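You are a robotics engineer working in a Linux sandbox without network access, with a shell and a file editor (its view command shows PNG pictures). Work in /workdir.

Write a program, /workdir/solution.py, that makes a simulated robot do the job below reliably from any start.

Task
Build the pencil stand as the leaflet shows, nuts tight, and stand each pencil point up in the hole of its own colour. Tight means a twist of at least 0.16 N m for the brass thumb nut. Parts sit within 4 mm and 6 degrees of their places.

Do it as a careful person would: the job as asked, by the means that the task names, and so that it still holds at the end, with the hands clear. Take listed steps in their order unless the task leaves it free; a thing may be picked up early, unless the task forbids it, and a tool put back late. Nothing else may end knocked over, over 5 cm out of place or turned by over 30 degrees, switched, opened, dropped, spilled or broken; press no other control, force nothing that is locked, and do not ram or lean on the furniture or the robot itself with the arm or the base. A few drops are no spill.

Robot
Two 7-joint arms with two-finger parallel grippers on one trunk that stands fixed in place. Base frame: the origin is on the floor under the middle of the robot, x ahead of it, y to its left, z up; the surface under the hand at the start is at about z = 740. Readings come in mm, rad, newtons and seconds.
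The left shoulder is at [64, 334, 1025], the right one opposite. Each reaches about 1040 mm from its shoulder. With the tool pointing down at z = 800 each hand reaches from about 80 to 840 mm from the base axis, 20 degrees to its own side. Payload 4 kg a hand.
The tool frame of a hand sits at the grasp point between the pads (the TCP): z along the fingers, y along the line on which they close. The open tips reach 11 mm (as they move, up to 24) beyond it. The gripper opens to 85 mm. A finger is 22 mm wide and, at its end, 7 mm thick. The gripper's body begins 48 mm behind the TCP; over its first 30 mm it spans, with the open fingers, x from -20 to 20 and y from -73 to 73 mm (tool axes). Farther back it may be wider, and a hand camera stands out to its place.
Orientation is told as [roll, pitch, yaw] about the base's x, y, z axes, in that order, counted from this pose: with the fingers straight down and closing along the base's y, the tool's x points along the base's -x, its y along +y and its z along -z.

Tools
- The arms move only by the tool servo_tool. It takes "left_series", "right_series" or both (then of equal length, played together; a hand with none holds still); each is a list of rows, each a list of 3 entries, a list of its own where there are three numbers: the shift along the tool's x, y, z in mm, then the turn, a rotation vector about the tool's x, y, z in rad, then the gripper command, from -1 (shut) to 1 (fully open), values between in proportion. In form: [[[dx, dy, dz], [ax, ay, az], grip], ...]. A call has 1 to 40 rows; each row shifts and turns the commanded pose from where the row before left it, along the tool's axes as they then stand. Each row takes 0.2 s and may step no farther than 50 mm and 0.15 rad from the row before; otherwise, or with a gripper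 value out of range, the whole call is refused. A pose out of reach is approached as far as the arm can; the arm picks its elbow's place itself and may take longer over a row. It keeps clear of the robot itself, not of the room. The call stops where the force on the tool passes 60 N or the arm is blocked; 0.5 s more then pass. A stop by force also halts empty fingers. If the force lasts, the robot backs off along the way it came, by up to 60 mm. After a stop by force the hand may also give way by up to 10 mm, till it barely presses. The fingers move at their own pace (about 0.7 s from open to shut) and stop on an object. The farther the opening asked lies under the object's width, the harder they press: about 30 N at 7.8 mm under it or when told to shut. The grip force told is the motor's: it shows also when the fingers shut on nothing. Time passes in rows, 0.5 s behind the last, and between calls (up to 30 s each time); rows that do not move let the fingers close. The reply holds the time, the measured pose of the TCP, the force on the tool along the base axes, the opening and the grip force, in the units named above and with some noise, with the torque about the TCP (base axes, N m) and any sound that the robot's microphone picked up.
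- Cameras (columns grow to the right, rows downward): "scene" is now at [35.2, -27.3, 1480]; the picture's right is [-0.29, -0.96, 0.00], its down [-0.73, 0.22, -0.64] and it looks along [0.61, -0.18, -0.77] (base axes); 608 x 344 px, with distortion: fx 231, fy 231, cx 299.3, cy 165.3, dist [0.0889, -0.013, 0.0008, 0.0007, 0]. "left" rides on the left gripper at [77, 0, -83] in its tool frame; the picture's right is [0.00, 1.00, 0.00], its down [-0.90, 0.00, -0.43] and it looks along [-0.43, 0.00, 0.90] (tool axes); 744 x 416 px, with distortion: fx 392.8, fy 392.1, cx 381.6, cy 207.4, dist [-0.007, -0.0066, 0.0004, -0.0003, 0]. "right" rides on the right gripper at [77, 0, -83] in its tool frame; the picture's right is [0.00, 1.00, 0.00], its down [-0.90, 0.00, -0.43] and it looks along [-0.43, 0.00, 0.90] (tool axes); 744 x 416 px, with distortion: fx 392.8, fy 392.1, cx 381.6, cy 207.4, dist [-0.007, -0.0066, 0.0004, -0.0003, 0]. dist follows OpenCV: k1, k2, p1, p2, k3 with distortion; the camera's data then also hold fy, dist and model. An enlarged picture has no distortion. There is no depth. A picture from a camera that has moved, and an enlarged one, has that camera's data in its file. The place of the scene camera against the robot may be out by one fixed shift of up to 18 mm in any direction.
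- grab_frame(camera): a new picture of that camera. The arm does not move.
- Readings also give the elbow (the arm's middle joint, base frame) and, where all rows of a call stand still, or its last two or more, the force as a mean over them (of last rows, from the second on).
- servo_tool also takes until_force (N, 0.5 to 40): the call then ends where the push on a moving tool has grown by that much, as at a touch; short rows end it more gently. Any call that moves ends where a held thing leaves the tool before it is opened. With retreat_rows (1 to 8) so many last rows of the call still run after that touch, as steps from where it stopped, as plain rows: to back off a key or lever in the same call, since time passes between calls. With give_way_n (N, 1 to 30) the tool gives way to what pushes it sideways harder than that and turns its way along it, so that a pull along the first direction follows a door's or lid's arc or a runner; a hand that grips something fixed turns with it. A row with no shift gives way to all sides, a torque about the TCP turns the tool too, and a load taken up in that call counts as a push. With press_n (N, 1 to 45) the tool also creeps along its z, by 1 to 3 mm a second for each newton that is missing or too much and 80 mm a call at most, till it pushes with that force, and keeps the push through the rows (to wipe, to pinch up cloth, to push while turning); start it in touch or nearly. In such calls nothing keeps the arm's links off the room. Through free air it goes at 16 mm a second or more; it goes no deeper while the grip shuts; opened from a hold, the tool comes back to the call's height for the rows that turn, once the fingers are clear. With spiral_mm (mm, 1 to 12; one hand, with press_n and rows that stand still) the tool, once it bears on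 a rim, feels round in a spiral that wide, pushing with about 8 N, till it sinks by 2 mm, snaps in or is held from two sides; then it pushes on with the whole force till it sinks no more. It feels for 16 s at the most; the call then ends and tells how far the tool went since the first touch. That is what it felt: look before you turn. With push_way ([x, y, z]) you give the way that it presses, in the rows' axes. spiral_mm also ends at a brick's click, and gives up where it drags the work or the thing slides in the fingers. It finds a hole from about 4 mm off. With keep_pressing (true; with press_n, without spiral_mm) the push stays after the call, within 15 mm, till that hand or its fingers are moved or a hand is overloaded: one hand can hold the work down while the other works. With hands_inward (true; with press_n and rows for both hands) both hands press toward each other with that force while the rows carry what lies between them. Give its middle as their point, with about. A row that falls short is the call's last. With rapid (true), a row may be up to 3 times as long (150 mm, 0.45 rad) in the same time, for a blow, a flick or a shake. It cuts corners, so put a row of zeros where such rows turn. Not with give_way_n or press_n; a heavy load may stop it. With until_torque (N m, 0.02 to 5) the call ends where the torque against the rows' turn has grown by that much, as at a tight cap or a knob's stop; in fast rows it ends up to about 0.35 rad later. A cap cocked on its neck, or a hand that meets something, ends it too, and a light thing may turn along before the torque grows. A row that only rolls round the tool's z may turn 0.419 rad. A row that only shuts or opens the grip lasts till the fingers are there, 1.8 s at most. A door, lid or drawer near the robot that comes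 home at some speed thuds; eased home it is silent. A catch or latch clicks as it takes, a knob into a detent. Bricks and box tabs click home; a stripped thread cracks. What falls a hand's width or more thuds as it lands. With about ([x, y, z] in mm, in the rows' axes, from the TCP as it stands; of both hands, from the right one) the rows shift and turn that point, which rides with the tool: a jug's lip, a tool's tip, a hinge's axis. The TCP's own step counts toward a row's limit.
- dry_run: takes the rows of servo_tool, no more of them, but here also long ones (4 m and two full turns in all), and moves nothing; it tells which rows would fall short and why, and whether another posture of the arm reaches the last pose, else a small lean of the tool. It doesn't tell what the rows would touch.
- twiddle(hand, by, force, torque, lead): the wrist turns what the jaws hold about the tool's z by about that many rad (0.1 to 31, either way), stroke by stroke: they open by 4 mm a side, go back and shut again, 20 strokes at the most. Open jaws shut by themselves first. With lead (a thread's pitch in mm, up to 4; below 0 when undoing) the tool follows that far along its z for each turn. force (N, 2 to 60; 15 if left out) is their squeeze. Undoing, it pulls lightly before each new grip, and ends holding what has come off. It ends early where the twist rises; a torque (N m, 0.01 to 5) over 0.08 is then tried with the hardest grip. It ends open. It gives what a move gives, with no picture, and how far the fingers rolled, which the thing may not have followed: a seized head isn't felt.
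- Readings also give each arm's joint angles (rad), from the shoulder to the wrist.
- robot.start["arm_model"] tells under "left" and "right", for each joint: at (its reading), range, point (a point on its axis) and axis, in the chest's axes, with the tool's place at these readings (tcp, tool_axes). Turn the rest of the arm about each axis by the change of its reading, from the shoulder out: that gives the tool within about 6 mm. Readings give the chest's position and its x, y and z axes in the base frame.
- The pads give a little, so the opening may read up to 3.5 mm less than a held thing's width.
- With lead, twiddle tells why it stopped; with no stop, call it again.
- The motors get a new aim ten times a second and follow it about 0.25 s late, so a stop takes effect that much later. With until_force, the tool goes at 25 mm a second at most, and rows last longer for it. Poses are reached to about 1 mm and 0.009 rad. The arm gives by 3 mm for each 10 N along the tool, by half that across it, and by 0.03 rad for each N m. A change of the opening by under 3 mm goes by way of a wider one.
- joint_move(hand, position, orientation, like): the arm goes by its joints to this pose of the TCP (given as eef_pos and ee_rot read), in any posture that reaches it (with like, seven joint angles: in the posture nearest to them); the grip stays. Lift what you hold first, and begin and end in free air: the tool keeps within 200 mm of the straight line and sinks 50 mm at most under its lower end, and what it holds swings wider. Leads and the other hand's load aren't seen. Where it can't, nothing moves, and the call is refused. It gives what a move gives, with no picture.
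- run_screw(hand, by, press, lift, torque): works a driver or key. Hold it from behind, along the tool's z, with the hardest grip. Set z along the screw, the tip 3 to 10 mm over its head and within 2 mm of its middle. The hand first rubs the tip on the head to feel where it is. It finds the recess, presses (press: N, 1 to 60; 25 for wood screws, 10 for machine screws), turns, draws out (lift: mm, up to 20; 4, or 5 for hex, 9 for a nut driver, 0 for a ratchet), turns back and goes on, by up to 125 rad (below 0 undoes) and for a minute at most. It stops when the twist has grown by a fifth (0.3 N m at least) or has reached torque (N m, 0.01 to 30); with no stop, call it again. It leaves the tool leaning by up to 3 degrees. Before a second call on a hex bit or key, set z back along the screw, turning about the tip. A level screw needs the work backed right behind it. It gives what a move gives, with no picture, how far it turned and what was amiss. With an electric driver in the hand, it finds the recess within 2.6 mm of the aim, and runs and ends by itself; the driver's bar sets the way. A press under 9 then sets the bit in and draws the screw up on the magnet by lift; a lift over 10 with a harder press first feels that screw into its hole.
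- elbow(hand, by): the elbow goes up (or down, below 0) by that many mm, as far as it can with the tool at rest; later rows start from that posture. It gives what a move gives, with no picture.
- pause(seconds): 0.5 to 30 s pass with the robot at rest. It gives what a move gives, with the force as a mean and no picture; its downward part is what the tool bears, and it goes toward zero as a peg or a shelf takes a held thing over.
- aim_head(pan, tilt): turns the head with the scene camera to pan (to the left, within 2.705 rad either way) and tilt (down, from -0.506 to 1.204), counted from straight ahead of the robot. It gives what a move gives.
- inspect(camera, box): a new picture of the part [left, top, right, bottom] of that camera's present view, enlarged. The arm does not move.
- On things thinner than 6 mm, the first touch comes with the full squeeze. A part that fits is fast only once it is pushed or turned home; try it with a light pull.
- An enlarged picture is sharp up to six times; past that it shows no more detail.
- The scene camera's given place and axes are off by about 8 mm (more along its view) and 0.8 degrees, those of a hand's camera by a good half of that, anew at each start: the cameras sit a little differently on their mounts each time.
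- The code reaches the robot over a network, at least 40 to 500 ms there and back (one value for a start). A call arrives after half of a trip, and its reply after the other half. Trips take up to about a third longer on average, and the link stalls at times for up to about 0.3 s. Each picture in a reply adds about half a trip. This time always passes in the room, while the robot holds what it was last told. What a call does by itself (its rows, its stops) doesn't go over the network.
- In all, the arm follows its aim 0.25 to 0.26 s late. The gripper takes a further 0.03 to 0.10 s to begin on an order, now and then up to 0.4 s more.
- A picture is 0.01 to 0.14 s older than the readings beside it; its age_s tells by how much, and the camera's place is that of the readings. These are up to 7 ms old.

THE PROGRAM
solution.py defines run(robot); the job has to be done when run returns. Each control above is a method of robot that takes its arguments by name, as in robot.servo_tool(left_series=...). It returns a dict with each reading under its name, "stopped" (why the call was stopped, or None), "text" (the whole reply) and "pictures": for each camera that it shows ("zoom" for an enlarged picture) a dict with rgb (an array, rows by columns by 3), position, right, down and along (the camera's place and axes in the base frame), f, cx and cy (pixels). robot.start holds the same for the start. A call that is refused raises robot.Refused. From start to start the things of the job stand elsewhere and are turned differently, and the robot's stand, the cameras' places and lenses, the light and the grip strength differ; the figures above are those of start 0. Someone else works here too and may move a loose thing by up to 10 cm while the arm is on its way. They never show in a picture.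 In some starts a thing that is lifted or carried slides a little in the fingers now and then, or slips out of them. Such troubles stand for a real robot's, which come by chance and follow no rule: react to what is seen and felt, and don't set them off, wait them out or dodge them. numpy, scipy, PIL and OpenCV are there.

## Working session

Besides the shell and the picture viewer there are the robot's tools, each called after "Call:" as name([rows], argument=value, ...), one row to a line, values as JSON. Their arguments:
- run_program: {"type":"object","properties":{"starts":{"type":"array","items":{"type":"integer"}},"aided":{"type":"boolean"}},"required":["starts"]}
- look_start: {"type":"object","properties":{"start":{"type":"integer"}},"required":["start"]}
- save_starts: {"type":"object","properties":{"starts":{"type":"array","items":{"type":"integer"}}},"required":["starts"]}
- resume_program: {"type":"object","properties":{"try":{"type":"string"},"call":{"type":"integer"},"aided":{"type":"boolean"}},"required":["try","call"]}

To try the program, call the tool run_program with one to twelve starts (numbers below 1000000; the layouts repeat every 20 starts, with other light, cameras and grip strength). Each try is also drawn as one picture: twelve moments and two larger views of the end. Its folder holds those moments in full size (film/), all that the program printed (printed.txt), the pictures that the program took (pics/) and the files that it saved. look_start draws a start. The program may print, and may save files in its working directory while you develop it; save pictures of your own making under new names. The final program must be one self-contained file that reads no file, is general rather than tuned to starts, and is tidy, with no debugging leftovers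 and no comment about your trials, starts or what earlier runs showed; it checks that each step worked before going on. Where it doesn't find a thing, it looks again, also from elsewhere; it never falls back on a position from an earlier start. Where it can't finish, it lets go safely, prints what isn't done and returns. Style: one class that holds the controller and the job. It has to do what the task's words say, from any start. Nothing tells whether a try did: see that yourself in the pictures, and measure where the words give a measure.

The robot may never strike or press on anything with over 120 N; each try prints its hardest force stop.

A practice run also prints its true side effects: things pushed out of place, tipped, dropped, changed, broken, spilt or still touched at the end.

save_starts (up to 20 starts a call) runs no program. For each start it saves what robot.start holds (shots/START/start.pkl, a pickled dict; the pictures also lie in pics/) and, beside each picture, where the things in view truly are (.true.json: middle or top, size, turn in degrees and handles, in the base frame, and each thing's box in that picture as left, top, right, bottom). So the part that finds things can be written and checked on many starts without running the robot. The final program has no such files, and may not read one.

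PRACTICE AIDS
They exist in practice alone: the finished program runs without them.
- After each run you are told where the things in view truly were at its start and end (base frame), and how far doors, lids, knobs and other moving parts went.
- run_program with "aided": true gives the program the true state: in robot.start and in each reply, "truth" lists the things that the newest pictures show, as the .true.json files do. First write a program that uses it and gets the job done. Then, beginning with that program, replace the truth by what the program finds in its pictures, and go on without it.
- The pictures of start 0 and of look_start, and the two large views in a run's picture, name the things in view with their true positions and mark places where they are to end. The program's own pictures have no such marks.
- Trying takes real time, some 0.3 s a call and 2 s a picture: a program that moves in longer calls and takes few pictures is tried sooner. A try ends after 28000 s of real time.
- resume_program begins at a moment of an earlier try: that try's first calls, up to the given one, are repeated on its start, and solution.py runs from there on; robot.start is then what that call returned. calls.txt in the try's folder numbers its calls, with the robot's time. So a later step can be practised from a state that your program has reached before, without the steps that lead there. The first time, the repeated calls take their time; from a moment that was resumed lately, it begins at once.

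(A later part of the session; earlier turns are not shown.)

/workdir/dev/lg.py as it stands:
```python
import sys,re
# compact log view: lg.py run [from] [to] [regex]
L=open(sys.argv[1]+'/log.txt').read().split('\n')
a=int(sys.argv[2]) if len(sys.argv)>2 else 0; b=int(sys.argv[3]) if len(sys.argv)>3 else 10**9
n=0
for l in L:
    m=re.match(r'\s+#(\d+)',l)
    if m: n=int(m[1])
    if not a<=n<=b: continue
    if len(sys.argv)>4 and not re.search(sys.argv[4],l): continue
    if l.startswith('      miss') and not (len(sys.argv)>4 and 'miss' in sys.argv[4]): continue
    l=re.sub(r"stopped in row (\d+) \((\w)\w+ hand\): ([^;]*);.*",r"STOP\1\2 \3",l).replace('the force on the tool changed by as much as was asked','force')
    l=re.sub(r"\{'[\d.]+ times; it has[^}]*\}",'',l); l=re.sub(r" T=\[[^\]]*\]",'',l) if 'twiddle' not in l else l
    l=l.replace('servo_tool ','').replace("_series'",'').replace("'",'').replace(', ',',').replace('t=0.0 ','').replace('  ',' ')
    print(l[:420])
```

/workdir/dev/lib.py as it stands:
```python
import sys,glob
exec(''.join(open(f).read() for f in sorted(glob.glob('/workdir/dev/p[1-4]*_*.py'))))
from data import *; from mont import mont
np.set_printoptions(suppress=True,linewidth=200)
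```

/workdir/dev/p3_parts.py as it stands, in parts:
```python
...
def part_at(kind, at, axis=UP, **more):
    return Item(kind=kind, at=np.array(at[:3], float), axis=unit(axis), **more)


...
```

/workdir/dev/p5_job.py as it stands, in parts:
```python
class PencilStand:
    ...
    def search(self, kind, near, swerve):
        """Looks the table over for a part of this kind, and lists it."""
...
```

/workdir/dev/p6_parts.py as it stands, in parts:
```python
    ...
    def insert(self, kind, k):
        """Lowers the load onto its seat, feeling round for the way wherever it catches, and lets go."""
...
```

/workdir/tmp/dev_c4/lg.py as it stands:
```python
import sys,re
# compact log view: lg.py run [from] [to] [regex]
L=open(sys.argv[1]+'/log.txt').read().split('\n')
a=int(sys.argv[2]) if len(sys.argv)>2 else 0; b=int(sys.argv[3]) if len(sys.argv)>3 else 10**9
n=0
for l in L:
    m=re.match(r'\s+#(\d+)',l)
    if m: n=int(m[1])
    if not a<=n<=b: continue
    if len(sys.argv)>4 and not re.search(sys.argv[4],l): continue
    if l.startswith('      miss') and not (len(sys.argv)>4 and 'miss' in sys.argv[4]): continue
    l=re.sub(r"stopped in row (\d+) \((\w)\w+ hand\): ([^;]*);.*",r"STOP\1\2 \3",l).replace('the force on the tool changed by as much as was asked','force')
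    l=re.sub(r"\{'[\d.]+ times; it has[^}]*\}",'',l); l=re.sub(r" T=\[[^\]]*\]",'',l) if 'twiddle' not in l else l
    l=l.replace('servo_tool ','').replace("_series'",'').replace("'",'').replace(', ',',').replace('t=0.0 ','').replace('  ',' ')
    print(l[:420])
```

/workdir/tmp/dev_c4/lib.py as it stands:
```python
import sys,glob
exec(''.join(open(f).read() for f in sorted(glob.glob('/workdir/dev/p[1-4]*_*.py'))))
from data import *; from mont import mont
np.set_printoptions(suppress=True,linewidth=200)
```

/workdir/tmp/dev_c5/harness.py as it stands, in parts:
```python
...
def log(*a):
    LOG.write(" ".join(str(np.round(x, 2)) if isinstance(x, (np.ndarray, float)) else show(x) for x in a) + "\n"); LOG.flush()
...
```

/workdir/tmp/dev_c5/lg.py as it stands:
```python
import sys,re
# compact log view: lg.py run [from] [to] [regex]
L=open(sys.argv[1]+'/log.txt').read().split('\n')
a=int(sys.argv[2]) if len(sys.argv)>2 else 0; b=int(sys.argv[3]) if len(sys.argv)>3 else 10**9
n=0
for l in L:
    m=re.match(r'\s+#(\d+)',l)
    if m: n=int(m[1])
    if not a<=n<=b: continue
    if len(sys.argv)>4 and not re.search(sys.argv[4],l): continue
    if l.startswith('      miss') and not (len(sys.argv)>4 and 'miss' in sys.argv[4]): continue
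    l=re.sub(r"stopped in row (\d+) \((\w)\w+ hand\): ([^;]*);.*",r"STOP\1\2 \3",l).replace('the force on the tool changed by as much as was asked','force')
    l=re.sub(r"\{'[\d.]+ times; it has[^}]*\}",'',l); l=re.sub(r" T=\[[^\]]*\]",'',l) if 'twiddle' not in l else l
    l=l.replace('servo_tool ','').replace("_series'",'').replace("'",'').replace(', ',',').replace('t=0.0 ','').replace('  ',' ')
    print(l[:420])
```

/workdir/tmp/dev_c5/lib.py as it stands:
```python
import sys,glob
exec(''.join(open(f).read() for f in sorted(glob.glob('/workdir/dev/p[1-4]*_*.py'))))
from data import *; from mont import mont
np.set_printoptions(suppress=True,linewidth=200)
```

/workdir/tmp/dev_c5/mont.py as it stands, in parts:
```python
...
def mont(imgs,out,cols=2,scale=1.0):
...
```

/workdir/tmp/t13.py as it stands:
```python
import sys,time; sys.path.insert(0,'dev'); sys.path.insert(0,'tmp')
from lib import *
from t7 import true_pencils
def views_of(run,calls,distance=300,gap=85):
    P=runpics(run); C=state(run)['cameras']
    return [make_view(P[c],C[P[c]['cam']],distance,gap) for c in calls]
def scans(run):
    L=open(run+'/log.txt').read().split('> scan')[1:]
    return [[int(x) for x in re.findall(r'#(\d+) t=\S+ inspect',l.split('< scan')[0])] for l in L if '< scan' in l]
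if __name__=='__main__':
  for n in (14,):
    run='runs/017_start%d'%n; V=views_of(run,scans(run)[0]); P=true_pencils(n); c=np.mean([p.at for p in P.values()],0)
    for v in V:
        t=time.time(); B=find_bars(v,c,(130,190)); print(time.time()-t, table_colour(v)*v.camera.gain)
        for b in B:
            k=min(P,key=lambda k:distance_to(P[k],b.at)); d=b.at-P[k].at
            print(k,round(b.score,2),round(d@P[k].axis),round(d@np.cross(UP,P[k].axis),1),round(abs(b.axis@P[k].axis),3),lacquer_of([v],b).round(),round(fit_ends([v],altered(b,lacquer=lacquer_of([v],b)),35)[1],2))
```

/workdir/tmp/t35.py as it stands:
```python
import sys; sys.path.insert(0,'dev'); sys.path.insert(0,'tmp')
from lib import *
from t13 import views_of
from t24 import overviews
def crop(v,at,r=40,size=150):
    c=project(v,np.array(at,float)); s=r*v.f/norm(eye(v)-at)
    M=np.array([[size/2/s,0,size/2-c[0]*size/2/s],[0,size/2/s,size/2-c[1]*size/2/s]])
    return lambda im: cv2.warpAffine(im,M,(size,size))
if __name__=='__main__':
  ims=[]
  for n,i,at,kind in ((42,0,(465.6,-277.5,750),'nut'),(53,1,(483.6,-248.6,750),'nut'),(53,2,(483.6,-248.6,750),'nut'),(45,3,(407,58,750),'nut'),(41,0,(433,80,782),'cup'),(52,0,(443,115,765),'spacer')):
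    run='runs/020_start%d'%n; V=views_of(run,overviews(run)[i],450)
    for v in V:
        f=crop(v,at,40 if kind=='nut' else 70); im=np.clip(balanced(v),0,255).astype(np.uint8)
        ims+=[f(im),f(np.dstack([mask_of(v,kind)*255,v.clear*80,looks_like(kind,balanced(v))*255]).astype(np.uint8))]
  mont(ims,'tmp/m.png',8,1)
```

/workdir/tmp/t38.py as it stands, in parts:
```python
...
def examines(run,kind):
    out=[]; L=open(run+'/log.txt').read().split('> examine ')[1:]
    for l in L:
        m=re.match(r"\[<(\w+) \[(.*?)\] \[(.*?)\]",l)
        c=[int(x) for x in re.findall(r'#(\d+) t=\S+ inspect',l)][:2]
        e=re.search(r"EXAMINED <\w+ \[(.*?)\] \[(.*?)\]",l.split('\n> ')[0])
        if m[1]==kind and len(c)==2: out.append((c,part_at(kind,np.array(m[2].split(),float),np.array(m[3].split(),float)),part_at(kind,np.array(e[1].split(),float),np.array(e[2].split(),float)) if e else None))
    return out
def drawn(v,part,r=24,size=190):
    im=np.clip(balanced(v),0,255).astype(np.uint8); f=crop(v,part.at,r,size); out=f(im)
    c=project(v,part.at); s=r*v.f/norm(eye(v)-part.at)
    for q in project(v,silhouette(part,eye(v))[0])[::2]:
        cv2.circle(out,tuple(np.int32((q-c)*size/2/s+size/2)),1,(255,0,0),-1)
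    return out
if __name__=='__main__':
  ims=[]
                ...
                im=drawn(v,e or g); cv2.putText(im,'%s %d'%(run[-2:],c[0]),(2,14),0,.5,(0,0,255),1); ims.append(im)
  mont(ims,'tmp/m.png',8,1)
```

```bash
cd /workdir; python3 dev/lg.py runs/022_start0 58 72 | cut -c1-330; echo; python3 dev/lg.py runs/022_start14 30 40 | cut -c1-330; echo;  python3 dev/lg.py runs/022_start12 28 38 | cut -c1-330
```

```text
 #58 t=150.8 {right: 1} right p=[458.3,26.3,766.3] F=[0.0,-0.1,0.8] w=31.0 ff=0.0 j=[0.8,1.3,0.2,0.7,-0.2,1.7,0.1] 
 #59 t=152.1 {right: 2} right p=[470.0,36.5,792.8] F=[0.1,0.2,-0.4] w=31.0 ff=0.1 j=[0.8,1.3,0.2,0.6,-0.2,1.8,0.1] 
< set_down <nut [450. 20. 749.] [0. 0. 1.] 0>
< set_aside <nut [450. 20. 749.] [0. 0. 1.] 0>
> examine [<nut [450. 20. 749.] [0. 0. 1.] 0>] 
 #60 t=156.5 {right: 13} right p=[465.6,-31.5,882.0] F=[-0.6,-0.1,0.1] w=31.0 ff=0.0 j=[0.7,0.6,0.5,1.7,-0.8,1.0,-1.1] 
 #61 inspect {camera: right,box: [256,97,505,237]} 
 #62 t=159.1 {right: 4} right p=[400.0,6.0,883.9] F=[-0.1,0.0,-0.2] w=31.0 ff=0.0 j=[1.5,0.5,0.9,2.0,-0.5,0.5,-1.8] 
 #63 inspect {camera: right,box: [254,91,505,231]} 
 #64 t=164.4 {right: 14} right p=[402.5,41.7,883.4] F=[-0.3,-0.4,0.6] w=31.0 ff=0.0 j=[0.7,0.7,-0.6,1.6,0.9,1.1,1.1] 
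 #65 inspect {camera: right,box: [254,94,504,234]} 
< find_parts [<nut [447.  18.8 746.2] [0.004 0.024 1.  ] 0.77>]
EXAMINED <nut [447.  18.8 746.2] [0. 0. 1.] 0.77> 0.84 737.22 [0.93,0.99,0.99]
> examine [<nut [447.  18.8 746.2] [0. 0. 1.] 0.77>] 
 #66 t=171.0 {right: 17} right p=[461.5,-32.7,878.4] F=[0.8,1.5,0.1] w=31.0 ff=0.0 j=[0.9,0.7,0.7,1.7,-0.9,1.1,-1.0] 
 #67 inspect {camera: right,box: [252,97,503,237]} 
 #68 t=173.8 {right: 6} right p=[399.4,1.5,880.1] F=[-0.3,0.3,0.9] w=31.0 ff=0.0 j=[1.6,0.6,1.1,2.0,-0.7,0.6,-1.6] 
 #69 inspect {camera: right,box: [257,97,507,237]} 
 #70 t=178.6 {right: 12} right p=[400.7,37.4,878.4] F=[0.6,-0.1,-0.7] w=31.3 ff=0.1 j=[0.9,0.6,-0.3,1.7,0.7,0.9,1.2] 
 #71 inspect {camera: right,box: [255,91,509,233]} 
< find_parts [<nut [446.9 18.9 746.7] [0.04 0.027 0.999] 0.81>]
EXAMINED <nut [447.1 18.9 746.3] [-0. -0. -1.] 0.81> 0.87 741.3 [0.99,0.97,1.00]
> set_aside [<nut [447.1 18.9 746. ] [-0. -0. -1.] 0.81>] 
> gripping [<nut [447.1 18.9 746. ] [-0. -0. -1.] 0.81>,[<nut [450. 20. 749.] [0. 0. 1.] 0>]] 
> gripping [<nut [447.1 18.9 746. ] [-0. -0. -1.] 0.81>,[<nut [450.  20. 752.5] [-0.668 0.744 0.  ] 0>,<nut [450.  20. 752.5] [-0.951 0.311 0.  ] 0>,<nut [450.  20. 752.5] [-0.978 -0.206 0.  ] 0>,<nut [450.  20. 752.5] [-0.744 -0.668 0.  ] 0>,<nut [450.  20. 752.5] [-0.311 -0.951 0. 
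< gripping [[450.52 30.7 766.91],R(z=[-0.18 -0.62 -0.77],x=[ 0.21 0.74 -0.64]),35.00,<nut [447.1 18.9 746. ] [-0. -0. -1.] 0.81>]
> pick [<nut [447.1 18.9 746. ] [-0. -0. -1.] 0.81>,[450.52 30.7 766.91],R(z=[-0.18 -0.62 -0.77],x=[ 0.21 0.74 -0.64]),35.00,<nut [447.1 18.9 746. ] [-0. -0. -1.] 0.81>] 
 #72 t=186.6 {right: 12} right p=[446.2,43.1,878.7] F=[-0.6,0.1,0.7] w=35.4 ff=0.1 j=[1.0,1.2,0.2,0.5,0.1,2.1,0.5] {right hand out of reach,approached as far as the arm can: row 11 (row 11: joint 6 at its end (1 is at the shoulder); short by 41.0 mm and 0.035 rad)}
! pick a hand was stopped on its way: right hand out of reach,approached as far as the arm can
! set_aside a hand was stopped on its way: right hand out of reach,approached as far as the arm can
> put_down [] 

 #30 t=79.7 {right: 12} right p=[457.8,-13.7,882.8] F=[-0.6,-0.1,0.7] w=85.3 ff=0.0 j=[0.5,0.7,-0.7,1.6,0.9,1.1,1.1] 
 #31 inspect {camera: right,box: [260,97,509,237]} 
< find_parts [<nut [504.3 -40.9 749.9] [ 0.023 -0.004 1.  ] 0.82>]
EXAMINED <nut [504.3 -40.9 749.9] [-0. 0. -1.] 0.82> 0.86 744.92 [1.00,1.00,0.97]
> set_aside [<nut [504.3 -40.9 749.9] [-0. 0. -1.] 0.82>] 
> gripping [<nut [504.3 -40.9 749.9] [-0. 0. -1.] 0.82>,[<nut [350. 80. 749.] [0. 0. 1.] 0>]] 
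> gripping [<nut [504.3 -40.9 749.9] [-0. 0. -1.] 0.82>,[<nut [350.  80. 752.5] [-0.816 0.578 0.  ] 0>,<nut [350.  80. 752.5] [-0.996 0.092 0.  ] 0>,<nut [350.  80. 752.5] [-0.908 -0.418 0.  ] 0>,<nut [350.  80. 752.5] [-0.578 -0.816 0.  ] 0>,<nut [350.  80. 752.5] [-0.092 -0.996 0. 
< gripping [[515.41 -34.4 768.06],R(z=[-0.36 -0.21 -0.91],x=[ 0.78 0.46 -0.42]),35.00,<nut [504.3 -40.9 749.9] [-0. 0. -1.] 0.82>]
> pick [<nut [504.3 -40.9 749.9] [-0. 0. -1.] 0.82>,[515.41 -34.4 768.06],R(z=[-0.36 -0.21 -0.91],x=[ 0.78 0.46 -0.42]),35.00,<nut [504.3 -40.9 749.9] [-0. 0. -1.] 0.82>] 
 #32 t=93.0 {right: 13} right p=[529.5,-27.7,800.1] F=[-0.5,-0.6,1.3] w=34.9 ff=0.1 j=[0.6,1.2,0.2,0.7,-0.2,1.7,0.0] 
 #33 inspect {camera: right,box: [237,160,519,318]} 
SEEN <nut [505.2 -40.9 749.9] [-0. -0. -1.] 0.82> 0.99 [0.89 0.06 0. ]
 #34 t=94.2 {right: 1} right p=[525.3,-28.4,791.0] F=[0.4,-0.4,-0.7] w=34.9 ff=0.0 j=[0.6,1.2,0.2,0.7,-0.2,1.7,0.0] 
 #35 t=96.2 {until_force: 6,right: 6} right p=[516.0,-34.1,766.8] F=[-0.2,0.9,0.2] w=34.9 ff=0.0 j=[0.6,1.2,0.2,0.8,-0.2,1.6,0.0] 
 #36 t=97.3 {right: 1} right p=[515.9,-34.5,767.1] F=[-0.4,-0.1,0.3] w=22.4 ff=30.6 j=[0.6,1.2,0.2,0.8,-0.2,1.6,0.0] 
 #37 t=98.2 {right: 1} right p=[515.6,-34.4,791.9] F=[0.2,-0.7,-0.9] w=22.4 ff=30.7 j=[0.6,1.2,0.2,0.8,-0.2,1.6,0.0] 
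HELD <nut [-4.4 0. 21. ] [0.422 0.003 0.906] 0.82>
> set_down [[<nut [350.  80. 752.5] [-0.816 0.578 0.  ] 0>,<nut [350.  80. 752.5] [-0.996 0.092 0.  ] 0>,<nut [350.  80. 752.5] [-0.908 -0.418 0.  ] 0>,<nut [350.  80. 752.5] [-0.578 -0.816 0.  ] 0>,<nut [350.  80. 752.5] [-0.092 -0.996 0.  ] 0>,<nut [350.  80. 752.5] [ 0.418 -0.90 
 #38 t=105.6 {right: 23} right p=[338.8,76.0,855.3] F=[0.7,-0.1,-0.1] w=22.4 ff=31.2 j=[1.6,1.1,0.2,1.3,0.7,1.5,-2.3] {right hand out of reach,approached as far as the arm can: row 20 (row 20: the arm would meet the other arm; short by 15.0 mm and 0.0 rad)}
! set_down a hand was stopped on its way: right hand out of reach,approached as far as the arm can
! set_aside a hand was stopped on its way: right hand out of reach,approached as far as the arm can
> put_down [] 
 #39 t=107.6 {left: 3} left p=[498.8,550.4,1061.4] F=[-0.5,-0.3,0.5] w=85.2 ff=0.2 j=[-1.1,0.7,-1.2,1.3,0.6,1.5,0.2] 
> set_down [[<nut [350. 80. 749.] [0. 0. 1.] 0>,<nut [350.  80. 752.5] [-0.816 0.578 0.  ] 0>,<nut [350.  80. 752.5] [-0.996 0.092 0.  ] 0>,<nut [350.  80. 752.5] [-0.908 -0.418 0.  ] 0>,<nut [350.  80. 752.5] [-0.578 -0.816 0.  ] 0>,<nut [350.  80. 752.5] [-0.092 -0.996 0.  ] 0>,< 
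 #40 t=108.6 {right: 4} right p=[338.9,76.1,855.3] F=[0.0,-0.5,-1.5] w=22.4 ff=31.3 j=[1.6,1.1,0.2,1.3,0.7,1.5,-2.3] {right hand out of reach,approached as far as the arm can: row 1 (row 1: the arm would meet the other arm; short by 16.0 mm and 0.0 rad)}
! set_down a hand was stopped on its way: right hand out of reach,approached as far as the arm can
! put_down a hand was stopped on its way: right hand out of reach,approached as far as the arm can
Traceback (most recent call last):
 File "solution.py",line 1796,in run
  nut = job.set_aside(nut)
 File "solution.py",line 1765,in g
  try: r = f(*a,**k)
       ~^^^^^^^^^
 File "solution.py",line 1358,in set_aside
  return self.set_down(rests)
      ~~~~~~~~~~~~~^^^^^^^



 #28 t=76.2 {right: 14} right p=[625.4,-260.4,877.6] F=[-1.2,0.3,-0.1] w=85.1 ff=0.0 j=[-0.9,1.2,-1.4,1.8,1.2,0.7,1.0] 
 #29 inspect {camera: right,box: [256,96,507,236]} 
 #30 t=79.9 {right: 9} right p=[652.3,-160.1,892.0] F=[-0.1,-0.6,0.5] w=85.1 ff=0.0 j=[0.0,1.1,-1.1,1.2,1.2,1.5,1.2] 
 #31 inspect {camera: right,box: [255,97,507,238]} 
< find_parts [<nut [ 688.8 -199.7 749.3] [-0.037 0.011 0.999] 0.81>]
EXAMINED <nut [ 688.7 -199.7 749.4] [ 0. -0. -1.] 0.81> 0.86 744.42 [1.00,1.00,1.00]
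> set_aside [<nut [ 688.7 -199.7 749.4] [ 0. -0. -1.] 0.81>] 
> gripping [<nut [ 688.7 -199.7 749.4] [ 0. -0. -1.] 0.81>,[<nut [370. 60. 749.] [0. 0. 1.] 0>]] 
> gripping [<nut [ 688.7 -199.7 749.4] [ 0. -0. -1.] 0.81>,[<nut [370.  60. 752.5] [-0.783 0.622 0.  ] 0>,<nut [370.  60. 752.5] [-0.989 0.148 0.  ] 0>,<nut [370.  60. 752.5] [-0.93 -0.367 0.  ] 0>,<nut [370.  60. 752.5] [-0.622 -0.783 0.  ] 0>,<nut [370.  60. 752.5] [-0.148 -0.989  
< gripping [[ 692.66 -208.01 769.25],R(z=[-0.18 0.38 -0.91],x=[ 0.39 -0.82 -0.42]),35.00,<nut [ 688.7 -199.7 749.4] [ 0. -0. -1.] 0.81>]
> pick [<nut [ 688.7 -199.7 749.4] [ 0. -0. -1.] 0.81>,[ 692.66 -208.01 769.25],R(z=[-0.18 0.38 -0.91],x=[ 0.39 -0.82 -0.42]),35.00,<nut [ 688.7 -199.7 749.4] [ 0. -0. -1.] 0.81>] 
 #32 t=98.1 {right: 17} right p=[697.9,-222.3,802.6] F=[-0.6,-0.1,-0.8] w=34.5 ff=0.1 j=[0.1,1.2,0.4,0.7,-0.7,1.6,-0.9] 
 #33 inspect {camera: right,box: [235,148,519,307]} 
SEEN <nut [ 687.7 -199.1 749.4] [ 0. -0. -1.] 0.81> 0.92 [-1.04 0.52 0. ]
 #34 t=99.4 {right: 1} right p=[697.0,-216.4,792.3] F=[0.6,-0.1,-0.6] w=34.5 ff=0.0 j=[0.1,1.2,0.4,0.7,-0.7,1.5,-0.9] 
 #35 t=101.2 {until_force: 6,right: 6} right p=[692.7,-207.3,768.6] F=[0.2,-1.1,-0.1] w=34.5 ff=0.0 j=[0.1,1.2,0.4,0.7,-0.7,1.5,-0.9] 
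 #36 t=102.3 {right: 1} right p=[692.9,-207.5,768.7] F=[1.6,-0.8,1.2] w=24.1 ff=31.1 j=[0.1,1.2,0.4,0.7,-0.7,1.5,-0.9] 
 #37 t=103.1 {right: 1} right p=[692.0,-207.6,792.8] F=[0.2,-0.1,-0.7] w=24.1 ff=31.2 j=[0.1,1.2,0.4,0.7,-0.7,1.5,-0.9] 
HELD <nut [-0.3 0. 21.4] [ 0.422 -0.006 0.906] 0.81>
> set_down [[<nut [370.  60. 752.5] [-0.783 0.622 0.  ] 0>,<nut [370.  60. 752.5] [-0.989 0.148 0.  ] 0>,<nut [370.  60. 752.5] [-0.93 -0.367 0.  ] 0>,<nut [370.  60. 752.5] [-0.622 -0.783 0.  ] 0>,<nut [370.  60. 752.5] [-0.148 -0.989 0.  ] 0>,<nut [370.  60. 752.5] [ 0.367 -0.93 
 #38 t=109.8 {right: 18} right p=[355.2,71.9,802.0] F=[0.4,0.3,-0.1] w=24.1 ff=30.6 j=[1.6,1.2,0.4,1.3,0.6,1.3,-2.4] 
```

```bash
cd /workdir; cat > tmp/t48.py <<'E'
import sys; sys.path.insert(0,'dev'); sys.path.insert(0,'tmp')
from lib import *
from t13 import views_of
from t35 import crop
from t38 import drawn
def examines(run,kind):
    out=[]; L=open(run+'/log.txt').read().split('> examine ')[1:]
    for l in L:
        m=re.match(r"\[<(\w+) \[(.*?)\] \[(.*?)\]",l)
        c=[int(x) for x in re.findall(r'#(\d+) t=\S+ inspect',l)][:3]
        e=re.search(r"EXAMINED <\w+ \[(.*?)\] \[(.*?)\]",l.split('\n> ')[0])
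        if m[1]==kind and len(c)==3: out.append((c,part_at(kind,np.array(m[2].split(),float),np.array(m[3].split(),float)),part_at(kind,np.array(e[1].split(),float),np.array(e[2].split(),float)) if e else None))
    return out
if __name__=='__main__':
  ims=[]
  for run in ('runs/022_start9','runs/022_start1'):
    for c,g,e in examines(run,'nut')[1:]:
        for v in views_of(run,c,240): 
            im=drawn(v,e or g,22,200); cv2.putText(im,'%s %d'%(run[-2:],c[0]),(2,14),0,.5,(0,0,255),1); ims.append(im)
  for run in ('runs/022_start9','runs/022_start12','runs/022_start0'):
    ims+= [cv2.resize(v.image[:,164:580].astype(np.uint8),(200,200)) for v in views_of(run,[int(x) for x in re.findall(r"#(\d+) t=\S+ inspect",open(run+'/log.txt').read().split('> find_stand')[1 if run[-1]!='0' else -2])][2:4])]
  mont(ims,'tmp/m.png',6,1)
E
python3 tmp/t48.py
```

```text
(no output)
```

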